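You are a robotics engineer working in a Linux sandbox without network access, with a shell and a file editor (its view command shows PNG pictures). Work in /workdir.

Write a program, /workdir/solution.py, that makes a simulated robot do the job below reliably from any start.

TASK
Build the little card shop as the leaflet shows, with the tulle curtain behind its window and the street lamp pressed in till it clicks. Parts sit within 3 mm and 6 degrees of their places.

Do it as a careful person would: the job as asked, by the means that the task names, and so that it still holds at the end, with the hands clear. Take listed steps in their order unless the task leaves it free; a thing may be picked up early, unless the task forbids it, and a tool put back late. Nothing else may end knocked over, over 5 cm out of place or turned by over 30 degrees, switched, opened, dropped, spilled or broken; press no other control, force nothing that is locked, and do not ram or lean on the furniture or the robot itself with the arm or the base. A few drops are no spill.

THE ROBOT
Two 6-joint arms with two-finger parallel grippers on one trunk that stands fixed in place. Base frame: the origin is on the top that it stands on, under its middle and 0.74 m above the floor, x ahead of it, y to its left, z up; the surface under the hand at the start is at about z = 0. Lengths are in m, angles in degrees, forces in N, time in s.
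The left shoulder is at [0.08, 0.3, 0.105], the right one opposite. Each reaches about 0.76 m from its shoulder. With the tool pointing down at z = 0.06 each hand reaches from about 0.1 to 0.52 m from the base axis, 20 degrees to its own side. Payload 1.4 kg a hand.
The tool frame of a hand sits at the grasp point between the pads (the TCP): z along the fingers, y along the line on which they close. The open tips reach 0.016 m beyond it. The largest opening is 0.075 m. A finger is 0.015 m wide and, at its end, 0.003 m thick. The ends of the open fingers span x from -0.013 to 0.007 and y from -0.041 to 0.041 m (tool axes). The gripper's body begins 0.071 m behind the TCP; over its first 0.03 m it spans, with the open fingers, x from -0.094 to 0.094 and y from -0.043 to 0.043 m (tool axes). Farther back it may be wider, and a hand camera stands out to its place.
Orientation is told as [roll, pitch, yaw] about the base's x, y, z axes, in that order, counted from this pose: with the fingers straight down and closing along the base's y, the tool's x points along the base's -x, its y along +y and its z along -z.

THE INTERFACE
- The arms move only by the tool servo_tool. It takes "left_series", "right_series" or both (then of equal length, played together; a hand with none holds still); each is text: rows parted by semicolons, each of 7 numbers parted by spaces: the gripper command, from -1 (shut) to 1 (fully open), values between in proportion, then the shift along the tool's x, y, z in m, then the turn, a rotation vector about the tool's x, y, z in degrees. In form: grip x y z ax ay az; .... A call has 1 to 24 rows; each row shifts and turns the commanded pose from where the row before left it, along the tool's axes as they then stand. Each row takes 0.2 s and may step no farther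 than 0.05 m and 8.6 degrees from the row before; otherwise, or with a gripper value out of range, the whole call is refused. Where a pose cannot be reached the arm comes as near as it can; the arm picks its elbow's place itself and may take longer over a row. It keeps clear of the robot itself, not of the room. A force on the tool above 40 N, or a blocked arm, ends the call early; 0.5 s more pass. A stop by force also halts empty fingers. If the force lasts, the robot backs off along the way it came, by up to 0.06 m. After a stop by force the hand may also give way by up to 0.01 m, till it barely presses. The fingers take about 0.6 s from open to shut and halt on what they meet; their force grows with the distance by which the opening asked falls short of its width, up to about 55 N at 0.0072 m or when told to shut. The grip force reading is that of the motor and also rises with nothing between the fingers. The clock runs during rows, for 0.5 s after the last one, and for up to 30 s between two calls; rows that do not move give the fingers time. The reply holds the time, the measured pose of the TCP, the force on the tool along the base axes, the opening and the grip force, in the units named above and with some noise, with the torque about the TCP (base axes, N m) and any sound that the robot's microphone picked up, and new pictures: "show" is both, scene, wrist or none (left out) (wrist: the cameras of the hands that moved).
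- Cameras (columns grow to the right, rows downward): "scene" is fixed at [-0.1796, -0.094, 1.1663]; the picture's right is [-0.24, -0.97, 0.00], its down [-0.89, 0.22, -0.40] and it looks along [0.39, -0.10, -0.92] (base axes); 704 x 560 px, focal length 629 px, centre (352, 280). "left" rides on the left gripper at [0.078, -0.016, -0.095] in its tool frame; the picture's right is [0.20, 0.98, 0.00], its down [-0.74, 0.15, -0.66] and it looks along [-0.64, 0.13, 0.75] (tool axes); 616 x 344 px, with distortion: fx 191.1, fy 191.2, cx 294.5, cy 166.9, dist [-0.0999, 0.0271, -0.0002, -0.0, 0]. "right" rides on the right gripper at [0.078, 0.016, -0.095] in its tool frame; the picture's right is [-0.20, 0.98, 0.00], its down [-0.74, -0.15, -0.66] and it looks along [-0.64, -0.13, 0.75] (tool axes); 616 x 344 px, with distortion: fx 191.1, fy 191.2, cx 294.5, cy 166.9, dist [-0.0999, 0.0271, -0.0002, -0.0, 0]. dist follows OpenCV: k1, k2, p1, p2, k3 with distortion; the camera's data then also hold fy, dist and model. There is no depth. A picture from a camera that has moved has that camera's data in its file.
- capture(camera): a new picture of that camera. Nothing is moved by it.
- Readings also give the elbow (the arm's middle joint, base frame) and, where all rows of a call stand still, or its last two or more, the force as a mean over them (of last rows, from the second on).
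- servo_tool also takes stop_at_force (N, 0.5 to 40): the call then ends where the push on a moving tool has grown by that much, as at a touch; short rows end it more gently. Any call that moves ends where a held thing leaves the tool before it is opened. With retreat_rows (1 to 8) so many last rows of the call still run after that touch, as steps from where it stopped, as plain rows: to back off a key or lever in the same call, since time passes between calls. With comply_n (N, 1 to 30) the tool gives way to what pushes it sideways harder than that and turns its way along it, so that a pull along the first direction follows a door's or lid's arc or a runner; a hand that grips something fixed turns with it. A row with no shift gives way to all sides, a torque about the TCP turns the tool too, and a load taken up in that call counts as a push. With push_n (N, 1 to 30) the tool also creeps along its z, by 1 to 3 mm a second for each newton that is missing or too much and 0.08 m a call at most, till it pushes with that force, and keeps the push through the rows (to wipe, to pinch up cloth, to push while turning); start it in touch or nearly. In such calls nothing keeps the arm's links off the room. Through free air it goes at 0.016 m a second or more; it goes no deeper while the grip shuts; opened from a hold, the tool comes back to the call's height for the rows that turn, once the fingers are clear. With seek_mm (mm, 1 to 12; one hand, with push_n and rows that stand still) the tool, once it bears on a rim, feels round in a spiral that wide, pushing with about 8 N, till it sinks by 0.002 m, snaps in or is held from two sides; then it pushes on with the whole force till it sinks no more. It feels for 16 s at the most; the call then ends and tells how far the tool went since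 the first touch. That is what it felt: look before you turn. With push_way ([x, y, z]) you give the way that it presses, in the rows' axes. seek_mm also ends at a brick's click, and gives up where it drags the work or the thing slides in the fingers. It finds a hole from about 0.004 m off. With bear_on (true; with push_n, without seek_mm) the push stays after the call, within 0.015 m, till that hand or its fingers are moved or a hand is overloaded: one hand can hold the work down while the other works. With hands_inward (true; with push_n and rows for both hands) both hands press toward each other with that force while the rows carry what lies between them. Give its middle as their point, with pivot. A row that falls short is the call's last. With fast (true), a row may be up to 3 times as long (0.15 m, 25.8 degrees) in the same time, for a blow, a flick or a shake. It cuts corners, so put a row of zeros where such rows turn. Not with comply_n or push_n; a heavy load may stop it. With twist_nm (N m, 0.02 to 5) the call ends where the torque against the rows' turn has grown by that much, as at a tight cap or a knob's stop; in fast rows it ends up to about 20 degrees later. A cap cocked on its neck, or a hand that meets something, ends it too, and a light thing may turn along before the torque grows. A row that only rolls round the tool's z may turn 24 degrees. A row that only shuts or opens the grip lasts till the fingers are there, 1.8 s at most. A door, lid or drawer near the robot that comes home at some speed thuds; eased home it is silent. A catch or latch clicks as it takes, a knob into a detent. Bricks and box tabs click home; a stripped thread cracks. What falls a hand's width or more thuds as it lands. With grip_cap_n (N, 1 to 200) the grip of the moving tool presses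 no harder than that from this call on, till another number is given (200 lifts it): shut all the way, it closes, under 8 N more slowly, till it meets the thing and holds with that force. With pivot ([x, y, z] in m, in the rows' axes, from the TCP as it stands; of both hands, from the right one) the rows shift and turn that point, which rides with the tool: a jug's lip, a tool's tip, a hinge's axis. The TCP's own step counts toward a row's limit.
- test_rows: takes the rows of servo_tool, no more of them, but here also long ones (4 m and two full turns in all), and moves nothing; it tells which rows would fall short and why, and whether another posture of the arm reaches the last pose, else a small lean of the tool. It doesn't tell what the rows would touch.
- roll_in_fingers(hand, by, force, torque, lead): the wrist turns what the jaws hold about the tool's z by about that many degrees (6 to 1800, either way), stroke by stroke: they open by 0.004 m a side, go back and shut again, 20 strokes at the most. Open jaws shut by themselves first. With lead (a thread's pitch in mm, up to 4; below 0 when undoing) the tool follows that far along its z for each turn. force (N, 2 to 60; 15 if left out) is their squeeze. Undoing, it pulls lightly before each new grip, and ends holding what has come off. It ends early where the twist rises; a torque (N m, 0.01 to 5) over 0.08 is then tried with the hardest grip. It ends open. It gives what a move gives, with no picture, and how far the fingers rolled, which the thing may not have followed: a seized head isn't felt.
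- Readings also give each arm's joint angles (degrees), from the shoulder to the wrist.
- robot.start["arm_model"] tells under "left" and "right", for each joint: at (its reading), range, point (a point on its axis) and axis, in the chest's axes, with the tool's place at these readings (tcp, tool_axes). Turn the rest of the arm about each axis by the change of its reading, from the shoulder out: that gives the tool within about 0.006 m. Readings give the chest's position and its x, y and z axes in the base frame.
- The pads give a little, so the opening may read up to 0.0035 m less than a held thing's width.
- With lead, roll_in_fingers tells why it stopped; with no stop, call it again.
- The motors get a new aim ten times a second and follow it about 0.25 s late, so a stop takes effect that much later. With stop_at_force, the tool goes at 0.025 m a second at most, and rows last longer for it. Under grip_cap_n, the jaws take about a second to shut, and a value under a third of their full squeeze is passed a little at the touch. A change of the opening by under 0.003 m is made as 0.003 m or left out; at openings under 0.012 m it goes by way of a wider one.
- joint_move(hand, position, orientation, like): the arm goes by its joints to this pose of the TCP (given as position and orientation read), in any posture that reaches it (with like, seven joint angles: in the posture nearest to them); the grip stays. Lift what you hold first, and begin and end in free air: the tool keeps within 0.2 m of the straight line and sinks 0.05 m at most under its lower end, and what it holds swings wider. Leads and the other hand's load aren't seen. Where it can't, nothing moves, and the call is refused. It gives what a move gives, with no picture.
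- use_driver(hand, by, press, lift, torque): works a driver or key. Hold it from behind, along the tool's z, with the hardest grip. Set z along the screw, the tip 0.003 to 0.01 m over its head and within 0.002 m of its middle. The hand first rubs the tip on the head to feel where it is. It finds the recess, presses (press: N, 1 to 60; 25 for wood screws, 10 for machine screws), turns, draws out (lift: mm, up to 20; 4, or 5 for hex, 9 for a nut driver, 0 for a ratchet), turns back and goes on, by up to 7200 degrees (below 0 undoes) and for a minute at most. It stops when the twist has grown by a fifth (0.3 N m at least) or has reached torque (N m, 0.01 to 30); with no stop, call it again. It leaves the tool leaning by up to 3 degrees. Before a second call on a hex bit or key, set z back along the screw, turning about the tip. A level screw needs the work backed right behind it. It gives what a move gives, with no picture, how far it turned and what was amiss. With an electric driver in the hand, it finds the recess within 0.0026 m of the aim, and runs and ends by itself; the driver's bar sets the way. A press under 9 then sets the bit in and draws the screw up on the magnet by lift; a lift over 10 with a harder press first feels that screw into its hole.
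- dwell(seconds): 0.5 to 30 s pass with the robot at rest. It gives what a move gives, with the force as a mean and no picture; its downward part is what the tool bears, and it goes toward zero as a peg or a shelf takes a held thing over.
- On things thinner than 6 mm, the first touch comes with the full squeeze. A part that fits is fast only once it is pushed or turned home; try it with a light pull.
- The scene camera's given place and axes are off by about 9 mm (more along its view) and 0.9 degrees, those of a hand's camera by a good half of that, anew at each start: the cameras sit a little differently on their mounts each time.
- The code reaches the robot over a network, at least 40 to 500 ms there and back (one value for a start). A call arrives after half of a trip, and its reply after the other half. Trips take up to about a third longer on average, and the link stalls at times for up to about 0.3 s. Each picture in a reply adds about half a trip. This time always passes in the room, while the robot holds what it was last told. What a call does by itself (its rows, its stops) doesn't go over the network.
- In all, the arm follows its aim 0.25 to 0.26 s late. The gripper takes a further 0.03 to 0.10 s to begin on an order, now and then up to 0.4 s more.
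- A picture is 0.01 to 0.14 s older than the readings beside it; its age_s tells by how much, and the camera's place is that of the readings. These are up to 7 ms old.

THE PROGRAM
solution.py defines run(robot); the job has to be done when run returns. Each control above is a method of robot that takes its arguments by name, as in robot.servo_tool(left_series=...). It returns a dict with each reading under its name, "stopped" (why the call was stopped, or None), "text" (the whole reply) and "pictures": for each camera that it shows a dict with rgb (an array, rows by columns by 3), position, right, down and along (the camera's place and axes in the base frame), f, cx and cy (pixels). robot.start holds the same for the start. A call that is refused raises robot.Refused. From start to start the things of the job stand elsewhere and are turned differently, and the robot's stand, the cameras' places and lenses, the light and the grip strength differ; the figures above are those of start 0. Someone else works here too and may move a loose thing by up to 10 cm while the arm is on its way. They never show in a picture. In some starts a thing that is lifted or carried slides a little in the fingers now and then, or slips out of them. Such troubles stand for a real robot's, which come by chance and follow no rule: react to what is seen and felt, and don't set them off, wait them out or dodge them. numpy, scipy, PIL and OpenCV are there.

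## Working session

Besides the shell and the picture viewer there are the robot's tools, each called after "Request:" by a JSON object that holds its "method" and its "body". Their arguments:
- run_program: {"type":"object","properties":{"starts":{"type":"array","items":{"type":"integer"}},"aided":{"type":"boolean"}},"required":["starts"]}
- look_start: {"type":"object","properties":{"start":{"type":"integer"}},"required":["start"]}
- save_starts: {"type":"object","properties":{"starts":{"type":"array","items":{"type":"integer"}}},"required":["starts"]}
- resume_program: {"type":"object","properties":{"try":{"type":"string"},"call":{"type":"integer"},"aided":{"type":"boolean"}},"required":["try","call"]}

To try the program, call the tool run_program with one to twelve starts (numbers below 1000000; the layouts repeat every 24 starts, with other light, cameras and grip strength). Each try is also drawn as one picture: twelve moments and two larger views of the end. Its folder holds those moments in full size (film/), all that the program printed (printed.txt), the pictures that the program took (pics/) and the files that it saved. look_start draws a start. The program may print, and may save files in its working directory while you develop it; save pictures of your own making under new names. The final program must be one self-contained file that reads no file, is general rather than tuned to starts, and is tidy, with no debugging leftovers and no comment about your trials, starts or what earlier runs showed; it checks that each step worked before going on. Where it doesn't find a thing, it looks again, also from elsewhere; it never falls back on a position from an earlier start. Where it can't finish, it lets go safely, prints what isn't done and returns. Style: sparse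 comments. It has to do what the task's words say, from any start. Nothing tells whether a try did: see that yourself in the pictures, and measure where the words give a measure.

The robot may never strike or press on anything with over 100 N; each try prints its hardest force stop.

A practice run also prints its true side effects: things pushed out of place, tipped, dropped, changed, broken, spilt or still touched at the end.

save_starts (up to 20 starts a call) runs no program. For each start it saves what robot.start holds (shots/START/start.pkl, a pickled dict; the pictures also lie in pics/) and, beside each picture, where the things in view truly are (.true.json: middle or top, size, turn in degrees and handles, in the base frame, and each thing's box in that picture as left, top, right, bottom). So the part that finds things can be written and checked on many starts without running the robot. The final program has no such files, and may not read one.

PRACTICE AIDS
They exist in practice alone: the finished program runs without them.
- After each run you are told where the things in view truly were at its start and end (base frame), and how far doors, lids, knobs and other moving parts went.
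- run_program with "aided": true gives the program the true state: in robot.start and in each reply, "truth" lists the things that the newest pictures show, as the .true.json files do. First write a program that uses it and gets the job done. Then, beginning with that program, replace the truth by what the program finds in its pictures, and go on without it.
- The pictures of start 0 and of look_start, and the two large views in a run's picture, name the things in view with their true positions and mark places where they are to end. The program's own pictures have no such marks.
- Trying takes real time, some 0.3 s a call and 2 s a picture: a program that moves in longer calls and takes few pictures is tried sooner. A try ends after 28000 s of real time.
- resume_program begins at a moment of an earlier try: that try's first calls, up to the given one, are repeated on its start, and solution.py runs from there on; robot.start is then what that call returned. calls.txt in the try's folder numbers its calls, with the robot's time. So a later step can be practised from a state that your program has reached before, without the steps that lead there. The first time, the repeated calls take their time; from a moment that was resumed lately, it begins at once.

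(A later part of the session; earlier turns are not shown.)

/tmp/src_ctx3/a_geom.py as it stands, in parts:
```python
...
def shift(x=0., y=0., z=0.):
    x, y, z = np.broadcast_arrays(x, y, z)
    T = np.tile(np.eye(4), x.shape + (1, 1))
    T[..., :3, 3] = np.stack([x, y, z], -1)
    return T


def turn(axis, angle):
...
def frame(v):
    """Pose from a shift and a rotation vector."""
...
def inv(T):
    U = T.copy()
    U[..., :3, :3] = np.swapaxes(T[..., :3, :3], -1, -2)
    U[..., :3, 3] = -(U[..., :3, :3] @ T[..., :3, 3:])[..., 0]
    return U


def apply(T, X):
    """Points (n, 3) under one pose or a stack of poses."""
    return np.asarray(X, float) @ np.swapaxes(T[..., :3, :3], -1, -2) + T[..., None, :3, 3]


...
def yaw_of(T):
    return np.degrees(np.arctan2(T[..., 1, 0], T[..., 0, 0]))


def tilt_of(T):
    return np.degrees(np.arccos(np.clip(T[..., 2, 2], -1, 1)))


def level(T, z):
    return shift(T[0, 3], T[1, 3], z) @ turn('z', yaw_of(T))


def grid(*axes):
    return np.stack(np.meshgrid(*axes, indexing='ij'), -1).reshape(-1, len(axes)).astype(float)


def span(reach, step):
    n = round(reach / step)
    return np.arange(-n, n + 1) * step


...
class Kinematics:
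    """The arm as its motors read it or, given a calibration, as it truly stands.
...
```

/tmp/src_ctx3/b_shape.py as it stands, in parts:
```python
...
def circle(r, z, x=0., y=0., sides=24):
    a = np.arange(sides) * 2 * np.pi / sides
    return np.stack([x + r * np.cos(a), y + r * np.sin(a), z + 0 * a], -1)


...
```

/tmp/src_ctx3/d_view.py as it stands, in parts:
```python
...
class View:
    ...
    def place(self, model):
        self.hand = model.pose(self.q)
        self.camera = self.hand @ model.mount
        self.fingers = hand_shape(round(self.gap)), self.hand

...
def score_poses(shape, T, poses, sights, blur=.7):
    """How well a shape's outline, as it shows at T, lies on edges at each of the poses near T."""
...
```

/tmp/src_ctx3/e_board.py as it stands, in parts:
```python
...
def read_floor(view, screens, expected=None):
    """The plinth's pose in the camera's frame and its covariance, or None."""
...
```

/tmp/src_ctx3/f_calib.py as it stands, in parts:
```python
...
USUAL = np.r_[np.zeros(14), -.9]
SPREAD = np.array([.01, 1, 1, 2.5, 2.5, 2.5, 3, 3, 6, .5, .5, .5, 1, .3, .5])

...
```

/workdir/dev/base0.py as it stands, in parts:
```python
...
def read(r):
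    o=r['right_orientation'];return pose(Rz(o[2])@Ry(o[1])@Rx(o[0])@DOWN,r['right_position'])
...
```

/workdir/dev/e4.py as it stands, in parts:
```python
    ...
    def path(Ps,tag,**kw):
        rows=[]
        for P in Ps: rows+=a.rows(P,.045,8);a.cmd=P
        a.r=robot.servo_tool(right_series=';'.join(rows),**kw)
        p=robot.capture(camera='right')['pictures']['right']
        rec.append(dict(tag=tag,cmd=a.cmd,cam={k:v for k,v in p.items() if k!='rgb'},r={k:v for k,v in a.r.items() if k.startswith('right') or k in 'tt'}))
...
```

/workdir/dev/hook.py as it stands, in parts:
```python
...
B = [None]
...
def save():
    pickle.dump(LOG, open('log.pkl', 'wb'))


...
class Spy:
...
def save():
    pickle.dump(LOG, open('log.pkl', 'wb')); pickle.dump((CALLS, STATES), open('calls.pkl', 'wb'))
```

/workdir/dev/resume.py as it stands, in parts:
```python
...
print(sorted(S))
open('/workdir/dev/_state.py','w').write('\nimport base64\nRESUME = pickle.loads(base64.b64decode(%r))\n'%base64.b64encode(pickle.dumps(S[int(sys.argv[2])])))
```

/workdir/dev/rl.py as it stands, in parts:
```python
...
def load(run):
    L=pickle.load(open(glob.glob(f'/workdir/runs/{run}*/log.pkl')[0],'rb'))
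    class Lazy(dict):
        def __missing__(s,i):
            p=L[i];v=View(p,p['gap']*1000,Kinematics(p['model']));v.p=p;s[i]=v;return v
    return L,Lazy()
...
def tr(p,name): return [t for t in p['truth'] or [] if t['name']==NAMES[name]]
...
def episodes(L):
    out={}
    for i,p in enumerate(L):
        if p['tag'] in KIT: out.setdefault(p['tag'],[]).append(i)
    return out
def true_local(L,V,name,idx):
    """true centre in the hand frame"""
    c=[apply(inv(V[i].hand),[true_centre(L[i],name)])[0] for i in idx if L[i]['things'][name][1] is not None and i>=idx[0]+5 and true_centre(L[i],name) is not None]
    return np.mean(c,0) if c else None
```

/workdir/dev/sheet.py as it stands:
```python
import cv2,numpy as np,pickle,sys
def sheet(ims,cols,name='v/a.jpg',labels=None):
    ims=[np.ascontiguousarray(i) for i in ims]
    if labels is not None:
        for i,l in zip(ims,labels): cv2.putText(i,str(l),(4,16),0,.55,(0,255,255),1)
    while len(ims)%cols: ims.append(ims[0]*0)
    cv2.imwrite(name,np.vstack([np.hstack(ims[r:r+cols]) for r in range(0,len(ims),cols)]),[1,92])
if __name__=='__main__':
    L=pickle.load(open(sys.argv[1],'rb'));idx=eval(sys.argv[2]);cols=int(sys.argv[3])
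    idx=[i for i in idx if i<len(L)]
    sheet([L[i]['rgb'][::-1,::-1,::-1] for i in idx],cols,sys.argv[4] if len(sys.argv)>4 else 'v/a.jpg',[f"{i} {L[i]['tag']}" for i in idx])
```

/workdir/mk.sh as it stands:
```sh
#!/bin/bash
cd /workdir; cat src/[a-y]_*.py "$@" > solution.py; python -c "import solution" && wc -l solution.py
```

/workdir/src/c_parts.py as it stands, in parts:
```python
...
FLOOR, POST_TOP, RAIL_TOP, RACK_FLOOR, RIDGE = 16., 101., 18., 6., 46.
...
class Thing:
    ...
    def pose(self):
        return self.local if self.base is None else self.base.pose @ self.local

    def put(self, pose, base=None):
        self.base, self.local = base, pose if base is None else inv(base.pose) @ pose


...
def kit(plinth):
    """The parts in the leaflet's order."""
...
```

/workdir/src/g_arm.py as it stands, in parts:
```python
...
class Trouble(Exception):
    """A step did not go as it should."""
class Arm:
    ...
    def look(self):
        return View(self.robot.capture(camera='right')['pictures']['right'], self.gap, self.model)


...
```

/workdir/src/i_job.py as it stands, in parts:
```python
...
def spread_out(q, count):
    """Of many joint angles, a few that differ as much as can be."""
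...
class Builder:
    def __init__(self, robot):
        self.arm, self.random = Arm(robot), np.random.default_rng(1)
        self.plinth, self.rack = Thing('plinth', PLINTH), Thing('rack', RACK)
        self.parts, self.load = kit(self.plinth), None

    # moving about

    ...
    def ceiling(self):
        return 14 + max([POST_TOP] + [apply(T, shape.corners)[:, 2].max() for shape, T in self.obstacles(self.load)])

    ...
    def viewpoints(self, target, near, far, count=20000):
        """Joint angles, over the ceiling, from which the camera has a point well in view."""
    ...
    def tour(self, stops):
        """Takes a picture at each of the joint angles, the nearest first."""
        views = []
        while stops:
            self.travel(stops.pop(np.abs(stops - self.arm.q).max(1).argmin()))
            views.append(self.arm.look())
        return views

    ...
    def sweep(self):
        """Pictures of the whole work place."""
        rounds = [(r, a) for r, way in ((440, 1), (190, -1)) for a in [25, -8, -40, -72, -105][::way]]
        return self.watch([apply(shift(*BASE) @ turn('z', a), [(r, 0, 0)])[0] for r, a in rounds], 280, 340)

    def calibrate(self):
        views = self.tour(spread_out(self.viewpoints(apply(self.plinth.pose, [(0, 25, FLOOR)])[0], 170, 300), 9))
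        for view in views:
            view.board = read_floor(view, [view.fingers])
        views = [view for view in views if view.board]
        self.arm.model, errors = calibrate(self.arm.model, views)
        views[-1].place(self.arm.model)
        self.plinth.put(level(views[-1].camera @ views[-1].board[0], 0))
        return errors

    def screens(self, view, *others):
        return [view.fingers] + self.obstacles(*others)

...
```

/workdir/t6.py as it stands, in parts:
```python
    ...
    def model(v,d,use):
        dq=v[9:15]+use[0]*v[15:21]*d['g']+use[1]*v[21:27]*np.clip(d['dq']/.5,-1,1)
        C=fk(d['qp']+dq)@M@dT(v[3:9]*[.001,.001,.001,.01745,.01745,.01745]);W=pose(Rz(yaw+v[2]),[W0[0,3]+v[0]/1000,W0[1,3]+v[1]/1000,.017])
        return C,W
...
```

View /workdir/v/a.jpg

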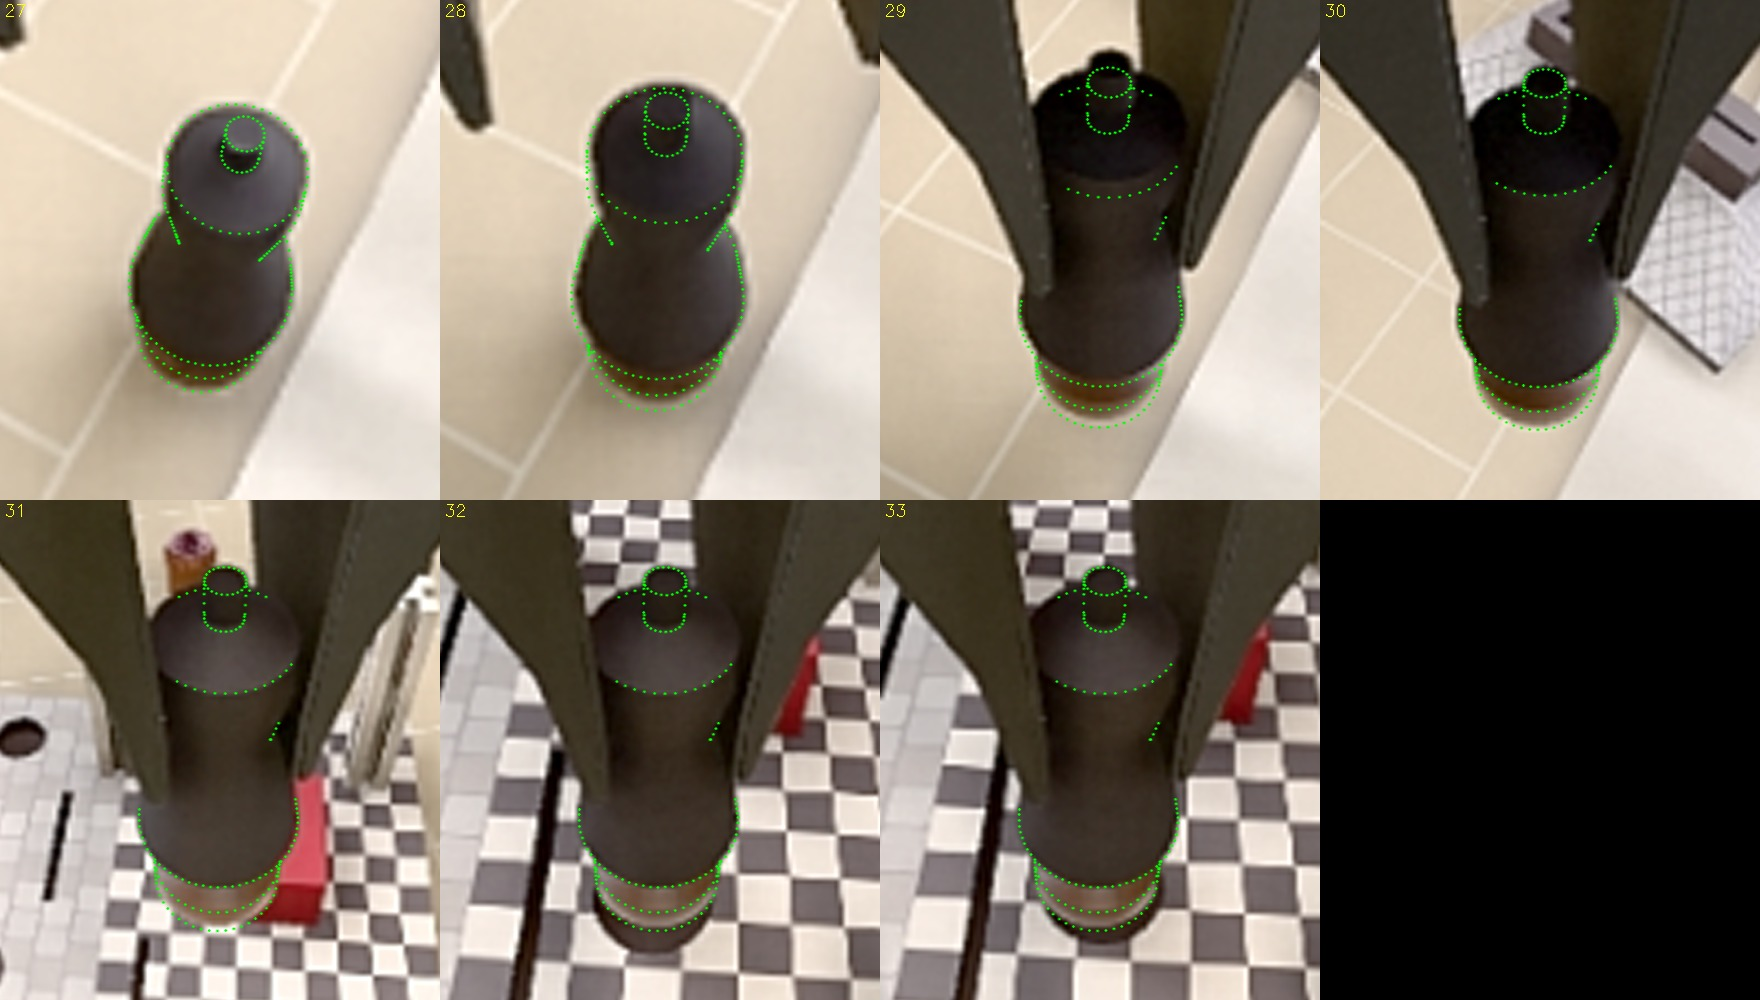

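```bash
cd /workdir && cat > /tmp/t.py <<'E'
import sys;sys.path.insert(0,'/workdir/dev')
from rl import *
ims=[];lab=[]
for run in ['012','019_start7','019_start0']:
    L,V=load(run);print(run)
    for name,idx in episodes(L).items():
        c=true_local(L,V,name,idx)
        if c is None: continue
        S=SH[name];mid=[(0,0,S.high[2]/2)]
        err=lambda T:(apply(inv(T),[c])[0]-mid[0]).round(1)
        taken=L[idx[2]]['things'][name][1]
        vs=[V[i] for i in idx[2:7]]
        T0=taken@shift(*err(taken))
        g=grid(span(8,.5),0,span(6,.5),0,0,0);P=T0@frame(g)
        sc=score_poses(S,T0,P,[(v,v.hand,[v.fingers]) for v in vs]).reshape(33,25)
        k=sc.argmax();print(f'{name:11s} best',g[k,[0,2]],'%.2f'%sc.max(),' x prof',' '.join('%2d'%(100*x) for x in sc[::2,10:15].max(1)))
        im=cv2.applyColorMap(np.uint8(np.clip(sc.T[::-1]/.7,0,1)*255),cv2.COLORMAP_JET);im=cv2.resize(im,None,fx=9,fy=9,interpolation=cv2.INTER_NEAREST);cv2.circle(im,(148,112),3,(0,0,0),-1);ims.append(im);lab.append(name)
sheet(ims,6,labels=lab)
E
python /tmp/t.py
```

```text
012
counter     best [ 1. -2.] 0.55  x prof 14 15 15 15 18 23 36 43 51 48 35 29 27 25 24 24 23
dress form  best [0.5 0.5] 0.34  x prof  0  1  2  3  3  6 10 15 29 33 18  9  8  7  5  6  2
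curtain     best [-1. -3.] 0.45  x prof 36 34 32 32 33 35 39 41 39 33 30 31 32 32 32 30 27
rear wall   best [ 0.5 -0.5] 0.47  x prof 38 37 37 42 41 36 35 38 45 42 31 29 30 33 34 29 28
left wall   best [-2.  -3.5] 0.45  x prof 22 21 22 25 29 35 38 36 28 20 16 14 14 15 19 20 20
right wall  best [-2.  -1.5] 0.52  x prof 26 27 29 35 44 49 51 42 32 23 19 17 19 20 24 29 32
gate        best [-1.  -0.5] 0.46  x prof 20 22 25 29 35 41 45 45 43 36 30 25 22 20 20 21 23
front wall  best [-1.   1.5] 0.58  x prof 35 34 34 36 38 43 53 57 53 41 33 30 31 32 35 36 38
019_start7
counter     best [ 2.  -3.5] 0.56  x prof 11 12 10 11 14 21 30 36 45 42 34 31 28 25 24 23 22
dress form  best [0.  0.5] 0.37  x prof  2  3  6  5  5  9 14 28 36 22 11  7  6  5  4  4  2
curtain     best [-1.  -1.5] 0.44  x prof 33 30 29 30 32 36 40 43 43 38 34 31 30 30 30 30 30
rear wall   best [1.  0.5] 0.47  x prof 37 37 37 38 43 39 34 35 39 47 37 30 29 30 35 28 27
019_start0
counter     best [-0.5 -2. ] 0.51  x prof 18 18 18 18 19 22 24 33 51 41 28 21 19 14 14 13 10
dress form  best [-0.5  0.5] 0.39  x prof  5  4  7  9  9 13 29 37 38 17 14 12 12 12 12  8  8
curtain     best [0. 0.] 0.51  x prof 28 27 27 28 30 33 39 47 50 43 35 30 32 33 31 30 29
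rear wall   best [ 0.  -3.5] 0.35  x prof 22 19 20 24 20 20 21 20 25 19 22 18 17 16 15 15 15
left wall   best [-1. -1.] 0.56  x prof 33 28 27 28 31 34 44 56 43 28 24 24 26 29 33 29 23
right wall  best [-1.5 -1.5] 0.50  x prof 27 26 27 27 27 35 48 46 28 22 22 21 22 28 28 20 16
gate        best [0.5 5.5] 0.44  x prof 16 18 17 16 18 21 25 31 39 41 32 24 20 19 22 24 22
front wall  best [ 1.5 -2. ] 0.44  x prof 34 35 36 38 39 37 38 38 39 38 39 36 35 32 33 31 31
```

View /workdir/v/a.jpg

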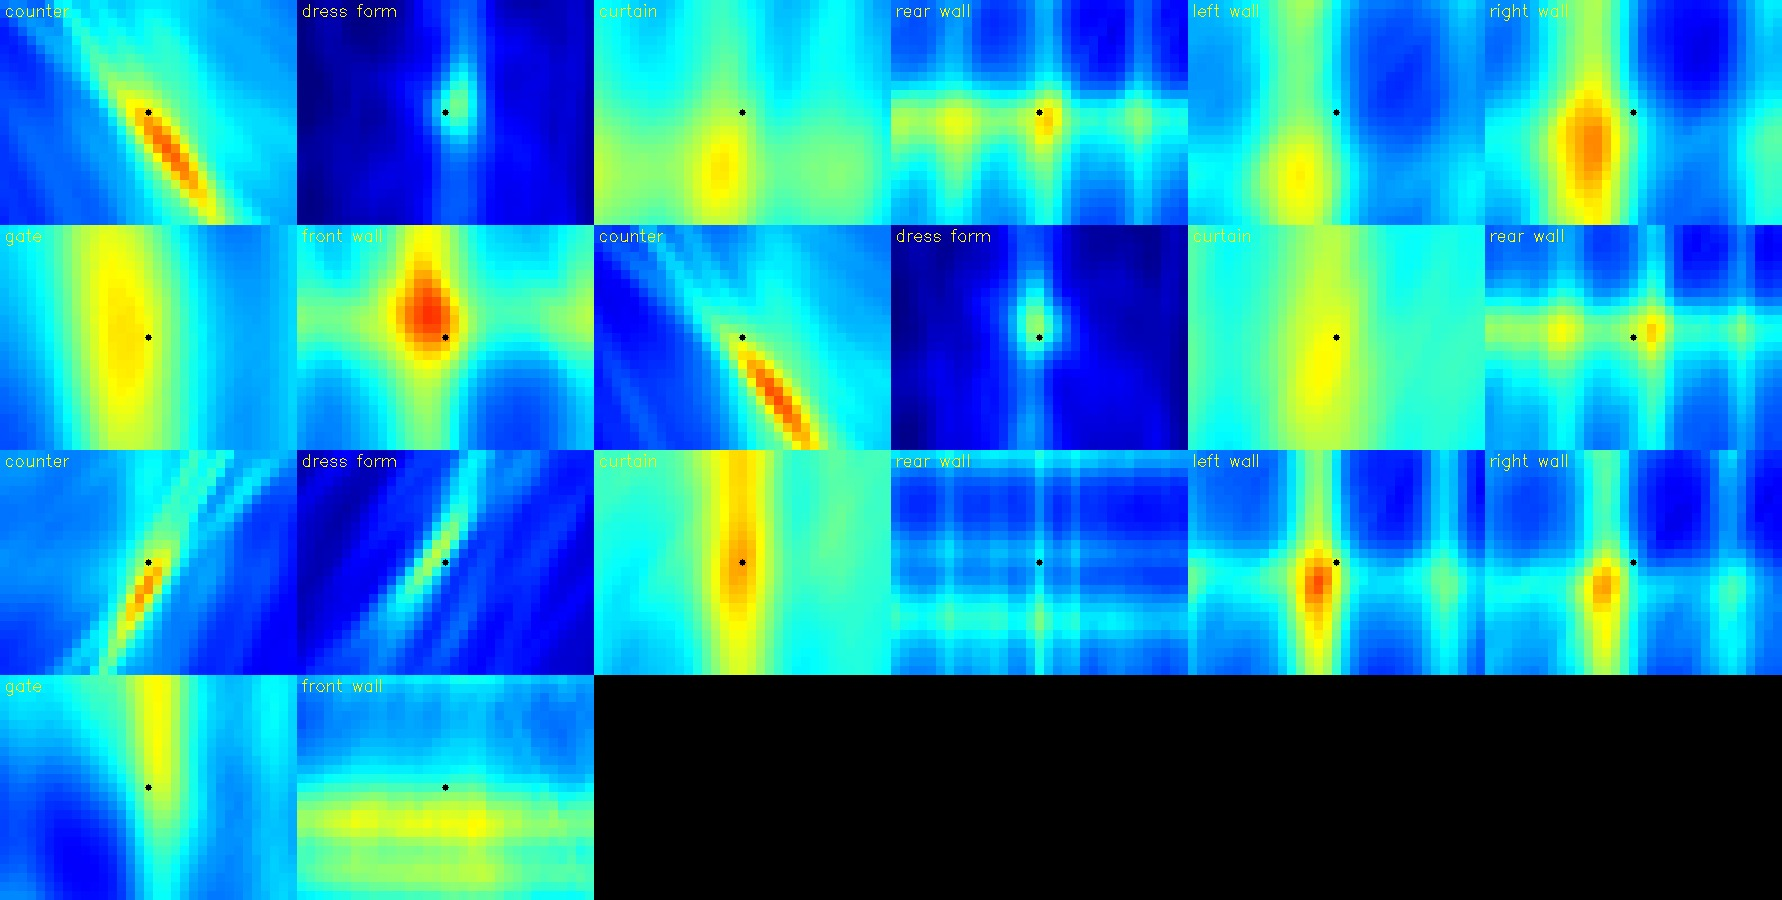

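```bash
cd /workdir && cat > /tmp/t.py <<'E'
import sys;sys.path.insert(0,'/workdir/dev')
from rl import *
import lib
def consistency(L,model):
    rows=[]
    for e,(name,idx) in enumerate(episodes(L).items()):
        for i in idx[2:6]:
            t=tr(L[i],name)
            if t and L[i]['things'][name][1] is not None:
                rows.append((e,model.pose(L[i]['q']),np.array(max(t,key=lambda t:t['centre'][2])['centre'])*1000,i-idx[0],name))
    E=max(r[0] for r in rows)+1
    def f(x):
        A=shift(x[0],x[1],0)@turn('z',x[2]);c=x[3:].reshape(-1,3)
        return np.array([apply(A@H,[c[e]])[0]-t for e,H,t,*_ in rows]).ravel()
    r=least_squares(f,np.zeros(3+3*E));R=r.fun.reshape(-1,3)
    return R.std(0),np.abs(R).max(0),[(n[:5],np.round(R[k+3,2]-R[k,2],1)) for k,(e,H,t,j,n) in enumerate(rows[:-3]) if j==2]
for run in ['019_start7','019_start0']:
    L,V=load(run);print(run)
    vs=[V[i] for i in range(19)]
    for v in vs:
        v.place(Kinematics(USUAL));v.dbg=None;v.board=read_floor(v,[v.fingers])
        if v.p['tag']=='sweep': print('  ',v.dbg and np.array(v.dbg).round(),v.board and np.linalg.norm(v.board[0][:3,3]).round())
    for sp in (6,12):
      lib.SPREAD[8]=sp
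      for sub in (vs[10:],vs):
        m,e=calibrate(Kinematics(USUAL),[v for v in sub if v.board]);print(sp,len(e),m.values,'\n    ',e.max().round(1),*consistency(L,m))
E
python /tmp/t.py
```

```text
019_start7
   None None
   [29. 76.  1.] None
   [ 71. 280.  72.  63.   4.] 242.0
   None None
   None None
   None None
   None None
   [ 25. 297.  47.  22.   8.] 356.0
   [140. 550. 228. 136.   4.] 290.0
   [142. 533. 206. 140.   3.] 308.0
6 9 [ 0.    0.12 -0.06 -1.51 -0.33 -3.47  0.89  1.43 -9.91 -0.52 -0.02 -0.25  1.22 -0.11 -0.48] 
     1.1 [0.41 0.35 0.32] [0.81 0.6  0.58] [('count', np.float64(-0.7)), ('dress', np.float64(-0.5)), ('curta', np.float64(-0.0)), ('rear ', np.float64(0.1))]
6 13 [  0.     0.13  -0.08  -1.54  -0.32  -3.55   0.92   1.59 -10.07  -0.5   -0.01  -0.24   1.08  -0.06  -0.51] 
     1.1 [0.44 0.36 0.26] [0.83 0.6  0.5 ] [('count', np.float64(-0.6)), ('dress', np.float64(-0.3)), ('curta', np.float64(-0.2)), ('rear ', np.float64(-0.1))]
12 9 [ 0.    0.11 -0.05 -1.51 -0.33 -3.47  0.9   1.44 -9.93 -0.52 -0.02 -0.25  1.22 -0.11 -0.48] 
     1.1 [0.41 0.35 0.32] [0.81 0.6  0.58] [('count', np.float64(-0.7)), ('dress', np.float64(-0.5)), ('curta', np.float64(-0.0)), ('rear ', np.float64(0.1))]
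12 13 [  0.     0.13  -0.07  -1.54  -0.32  -3.56   0.93   1.6  -10.09  -0.5   -0.01  -0.24   1.07  -0.06  -0.51] 
     1.1 [0.44 0.36 0.26] [0.83 0.59 0.49] [('count', np.float64(-0.6)), ('dress', np.float64(-0.3)), ('curta', np.float64(-0.2)), ('rear ', np.float64(-0.1))]
019_start0
   None None
   None None
   [ 90. 489. 114.  89.   5.] 241.0
   [60. 98.  0.] None
   None None
   None None
   [ 93. 343.  69.  89.   4.] 323.0
   [128. 529. 156. 127.   5.] 330.0
   [100. 401. 104.  95.   5.] 321.0
   [35. 89.  3.] None
6 9 [-0.    0.16  0.54  2.32 -0.73  1.34  2.58 -1.05 13.66 -0.31 -0.27 -0.35 -0.17  0.   -0.67] 
     1.9 [0.27 0.49 0.51] [0.52 1.11 0.92] [('count', np.float64(-0.1)), ('dress', np.float64(-0.5)), ('curta', np.float64(-1.2)), ('rear ', np.float64(1.6)), ('left ', np.float64(-0.5)), ('right', np.float64(-0.9)), ('gate', np.float64(-0.9)), ('front', np.float64(-1.4))]
6 13 [-0.    0.25  0.44  2.41 -0.73  1.35  2.53 -1.09 13.62 -0.28 -0.29 -0.36 -0.19  0.   -0.73] 
     1.9 [0.28 0.49 0.51] [0.53 1.12 0.91] [('count', np.float64(0.0)), ('dress', np.float64(-0.1)), ('curta', np.float64(-1.3)), ('rear ', np.float64(1.6)), ('left ', np.float64(-0.6)), ('right', np.float64(-0.9)), ('gate', np.float64(-0.9)), ('front', np.float64(-1.5))]
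12 9 [-0.    0.16  0.54  2.32 -0.73  1.35  2.57 -1.06 13.68 -0.32 -0.27 -0.35 -0.16  0.   -0.67] 
     1.9 [0.27 0.49 0.51] [0.52 1.11 0.91] [('count', np.float64(-0.1)), ('dress', np.float64(-0.5)), ('curta', np.float64(-1.2)), ('rear ', np.float64(1.6)), ('left ', np.float64(-0.5)), ('right', np.float64(-0.9)), ('gate', np.float64(-0.9)), ('front', np.float64(-1.4))]
12 13 [-0.    0.25  0.44  2.41 -0.73  1.35  2.52 -1.1  13.63 -0.28 -0.28 -0.36 -0.18  0.   -0.73] 
     1.9 [0.28 0.49 0.51] [0.53 1.12 0.91] [('count', np.float64(0.0)), ('dress', np.float64(-0.1)), ('curta', np.float64(-1.3)), ('rear ', np.float64(1.6)), ('left ', np.float64(-0.6)), ('right', np.float64(-0.9)), ('gate', np.float64(-0.9)), ('front', np.float64(-1.5))]
```

```bash
cd /workdir && cat > /tmp/t.py <<'E'
import sys;sys.path.insert(0,'/workdir/dev')
from rl import *
for run in ['019_start0']:
    L,V=load(run);print(run)
    for name,idx in episodes(L).items():
        taken=L[idx[2]]['things'][name][1];S=SH[name]
        P=tr(L[idx[0]],'plinth') or tr(L[idx[4]],'plinth')
        print(name)
        for i in idx[2:8]:
            if L[i]['things'][name][1] is None: continue
            t=max(tr(L[i],name),key=lambda t:t['centre'][2]);T=V[i].hand@taken;z=apply(T,S.corners)[:,2]
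            Pw=L[idx[6]]['things']['plinth'][0];Pt=shift(283,-460,0)@turn('z',77);A=Pt@inv(level(Pw,0))
            c=apply(inv(A@T),[np.array(t['centre'])*1000])[0]-[0,0,S.high[2]/2]
            print('  ',i,'tilt %.1f vs %d'%(tilt_of(T),t['tilt']),'foot/top %.1f %.1f'%(z.min(),z.max()),t['foot_top_z'],'centre err',c.round(1),'yaw %.1f vs %d'%(yaw_of(A@T),t['yaw']))
E
python /tmp/t.py
```

```text
019_start0
counter
   21 tilt 0.2 vs 0 foot/top 15.7 49.9 [0.016, 0.05] centre err [0.5 0.7 0.2] yaw 69.5 vs 69
   22 tilt 0.4 vs 1 foot/top 114.9 149.1 [0.115, 0.149] centre err [0.2 0.3 0. ] yaw 69.3 vs 69
   23 tilt 0.6 vs 1 foot/top 115.1 149.4 [0.115, 0.15] centre err [ 1.6 -0.7 -0.3] yaw -102.4 vs -103
   24 tilt 0.5 vs 0 foot/top 22.2 56.5 [0.023, 0.057] centre err [ 0.6 -0.7  0.7] yaw -102.4 vs -103
   25 tilt 1.3 vs 1 foot/top 19.3 54.2 [0.02, 0.055] centre err [ 0.8 -0.6  0.2] yaw -102.6 vs -103
dress form
   29 tilt 0.6 vs 1 foot/top 14.4 84.6 [0.018, 0.088] centre err [ 1.6 -1.   3.5] yaw -140.6 vs -132
   30 tilt 8.6 vs 9 foot/top 110.6 181.8 [0.112, 0.186] centre err [ 1.9 -0.8  2.2] yaw -140.6 vs -132
   31 tilt 1.1 vs 1 foot/top 115.5 185.7 [0.119, 0.189] centre err [ 0.6 -0.2  3.3] yaw 92.0 vs 101
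   32 tilt 1.3 vs 1 foot/top 22.8 93.1 [0.026, 0.097] centre err [1. 0. 4.] yaw 92.1 vs 101
   33 tilt 2.0 vs 2 foot/top 18.6 89.1 [0.022, 0.093] centre err [ 1.2 -0.3  3. ] yaw 92.1 vs 101
curtain
   37 tilt 0.0 vs 0 foot/top 21.4 99.4 [0.021, 0.099] centre err [ 1.   0.2 -0.4] yaw -84.4 vs -85
   38 tilt 18.7 vs 19 foot/top 118.0 202.2 [0.118, 0.203] centre err [0.6 0.4 0.9] yaw -83.4 vs -84
   39 tilt 4.1 vs 4 foot/top 115.5 195.8 [0.115, 0.196] centre err [-0.1  0.1 -0.7] yaw -102.9 vs -103
   40 tilt 1.0 vs 1 foot/top 23.0 102.0 [0.023, 0.102] centre err [ 0.6 -0.1  0.5] yaw -102.6 vs -103
   41 tilt 1.1 vs 1 foot/top 19.1 98.3 [0.019, 0.098] centre err [ 1.1 -0.3  0.2] yaw -102.6 vs -103
rear wall
   45 tilt 0.7 vs 1 foot/top 19.1 103.3 [0.019, 0.103] centre err [ 3.5 -0.6 -0.2] yaw -84.2 vs -85
   46 tilt 3.1 vs 3 foot/top 113.3 200.0 [0.113, 0.2] centre err [ 2.5 -0.4 -0.6] yaw -84.3 vs -85
   47 tilt 0.5 vs 1 foot/top 117.0 202.2 [0.114, 0.201] centre err [ 2.4 -0.  -1.6] yaw 77.6 vs 77
   48 tilt 0.3 vs 1 foot/top 109.6 194.2 [0.107, 0.193] centre err [ 1.7 -0.2 -1.9] yaw 77.2 vs 77
   49 tilt 1.6 vs 2 foot/top 106.0 190.8 [0.104, 0.189] centre err [ 1.9  0.  -1.4] yaw 77.4 vs 77
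left wall
   53 tilt 0.4 vs 1 foot/top 21.4 105.4 [0.02, 0.104] centre err [ 2.9  0.3 -1.4] yaw -84.2 vs -85
   54 tilt 0.8 vs 1 foot/top 115.1 199.2 [0.115, 0.199] centre err [ 2.1  0.2 -0.1] yaw -84.2 vs -85
   55 tilt 0.2 vs 0 foot/top 115.7 199.9 [0.115, 0.199] centre err [ 1.3  0.1 -0.8] yaw 167.3 vs 167
   56 tilt 0.2 vs 0 foot/top 108.6 192.8 [0.108, 0.192] centre err [ 1.6 -0.4 -0.7] yaw 167.3 vs 167
   57 tilt 0.9 vs 1 foot/top 104.4 189.6 [0.104, 0.189] centre err [ 1.   0.1 -1. ] yaw 167.6 vs 167
right wall
   61 tilt 0.7 vs 1 foot/top 21.0 105.1 [0.02, 0.104] centre err [ 1.1 -0.2 -1. ] yaw -84.3 vs -85
   62 tilt 1.7 vs 1 foot/top 115.1 200.2 [0.114, 0.199] centre err [ 1.1  0.6 -0.7] yaw -84.2 vs -85
   63 tilt 0.3 vs 0 foot/top 116.0 200.4 [0.116, 0.2] centre err [-0.1 -1.8 -0.2] yaw 167.4 vs 167
   64 tilt 0.1 vs 0 foot/top 110.2 194.3 [0.109, 0.194] centre err [ 0.1  0.1 -0.2] yaw 167.1 vs 167
   65 tilt 1.1 vs 1 foot/top 104.3 189.7 [0.104, 0.189] centre err [ 1.1 -0.5 -1. ] yaw 167.3 vs 167
gate
   69 tilt 0.3 vs 0 foot/top 22.7 90.8 [0.023, 0.091] centre err [ 0.9 -0.2  0.2] yaw -84.6 vs -85
   70 tilt 3.6 vs 4 foot/top 118.2 187.1 [0.118, 0.188] centre err [ 0.6 -0.1 -0.1] yaw -84.5 vs -85
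   71 tilt 0.5 vs 1 foot/top 117.6 185.8 [0.119, 0.187] centre err [ 0.2 -0.1  1.2] yaw -102.5 vs -103
   72 tilt 0.5 vs 1 foot/top 23.5 91.7 [0.025, 0.093] centre err [ 0.6 -0.6  1.3] yaw -102.5 vs -103
   73 tilt 0.6 vs 1 foot/top 17.2 85.3 [0.018, 0.086] centre err [ 1.  -0.8  0.7] yaw -102.6 vs -103
front wall
   77 tilt 0.6 vs 1 foot/top 18.9 103.3 [0.018, 0.102] centre err [ 4.4  0.2 -1.1] yaw -83.9 vs -85
   78 tilt 1.0 vs 1 foot/top 115.6 200.8 [0.115, 0.2] centre err [ 3.8 -0.4 -0.2] yaw -83.9 vs -85
   79 tilt 1.9 vs 2 foot/top 115.5 203.9 [0.116, 0.204] centre err [ 2.4 -0.   0.2] yaw 77.1 vs 76
   80 tilt 2.4 vs 2 foot/top 107.7 197.3 [0.108, 0.197] centre err [ 2.5 -0.4  0.4] yaw 77.1 vs 76
   81 tilt 2.4 vs 2 foot/top 104.4 192.8 [0.104, 0.193] centre err [1.8 0.2 0.3] yaw 76.7 vs 76
   82 tilt 2.2 vs 2 foot/top 102.1 190.4 [0.102, 0.191] centre err [ 2.3 -0.   0.7] yaw 77.2 vs 76
```

```bash
cd /workdir && python - <<'E'
s=open('src/i_job.py').read()
a=s.index('    def calibrate(self):');b=s.index('    def screens(')
s=s[:a]+'''    def floors(self, views):
        """Those of the pictures in which the plinth's floor can be read."""
        for view in views:
            view.board = read_floor(view, [view.fingers])
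        return [view for view in views if view.board]

    def calibrate(self, floors):
        """Looks at the plinth from all round and fits the arm to that; gives the pictures."""
        for _ in range(4):
            self.plinth.put(level(floors[-1].camera @ floors[-1].board[0], 0))
            views = self.tour(spread_out(self.viewpoints(apply(self.plinth.pose, [(0, 25, FLOOR)])[0], 170, 300), 9))
            fresh = self.floors(views)
            for used in (floors + fresh, fresh) if len(fresh) > 5 else ():
                model, errors = calibrate(self.arm.model, used)
                self.errors = errors
                if errors.max() < 4:
                    self.arm.model = model
                    used[-1].place(model)
                    self.plinth.put(level(used[-1].camera @ used[-1].board[0], 0))
                    return views
            floors = fresh or floors
        raise Trouble('the arm could not be calibrated')

'''+s[b:]
s=s.replace('''        return 14 + max(''','''        return self.margin + max(''').replace('''kit(self.plinth), None
''','''kit(self.plinth), None
        self.margin = 45
''')
open('src/i_job.py','w').write(s)
s=open('src/f_calib.py').read()
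s=s.replace("3, 3, 6, .5","3, 3, 10, .5")
open('src/f_calib.py','w').write(s)
E
cat > dev/x5.py <<'E'

def run(robot):
    robot = Spy(robot); b = B[0] = Builder(robot); arm = b.arm
    try:
        TAG[0] = 'sweep'; arm.opening = 10; views = b.sweep(); f = b.floors(views); print('floors', len(f))
        TAG[0] = 'cal'; b.calibrate(f); print(b.errors, arm.model.values)
        arm.look()
    except (Trouble, robot.Refused) as e:
        print('TROUBLE', e); arm.look()
    finally:
        save()
E
./mk.sh dev/hook.py dev/x5.py
```

```text
1346 solution.py
```

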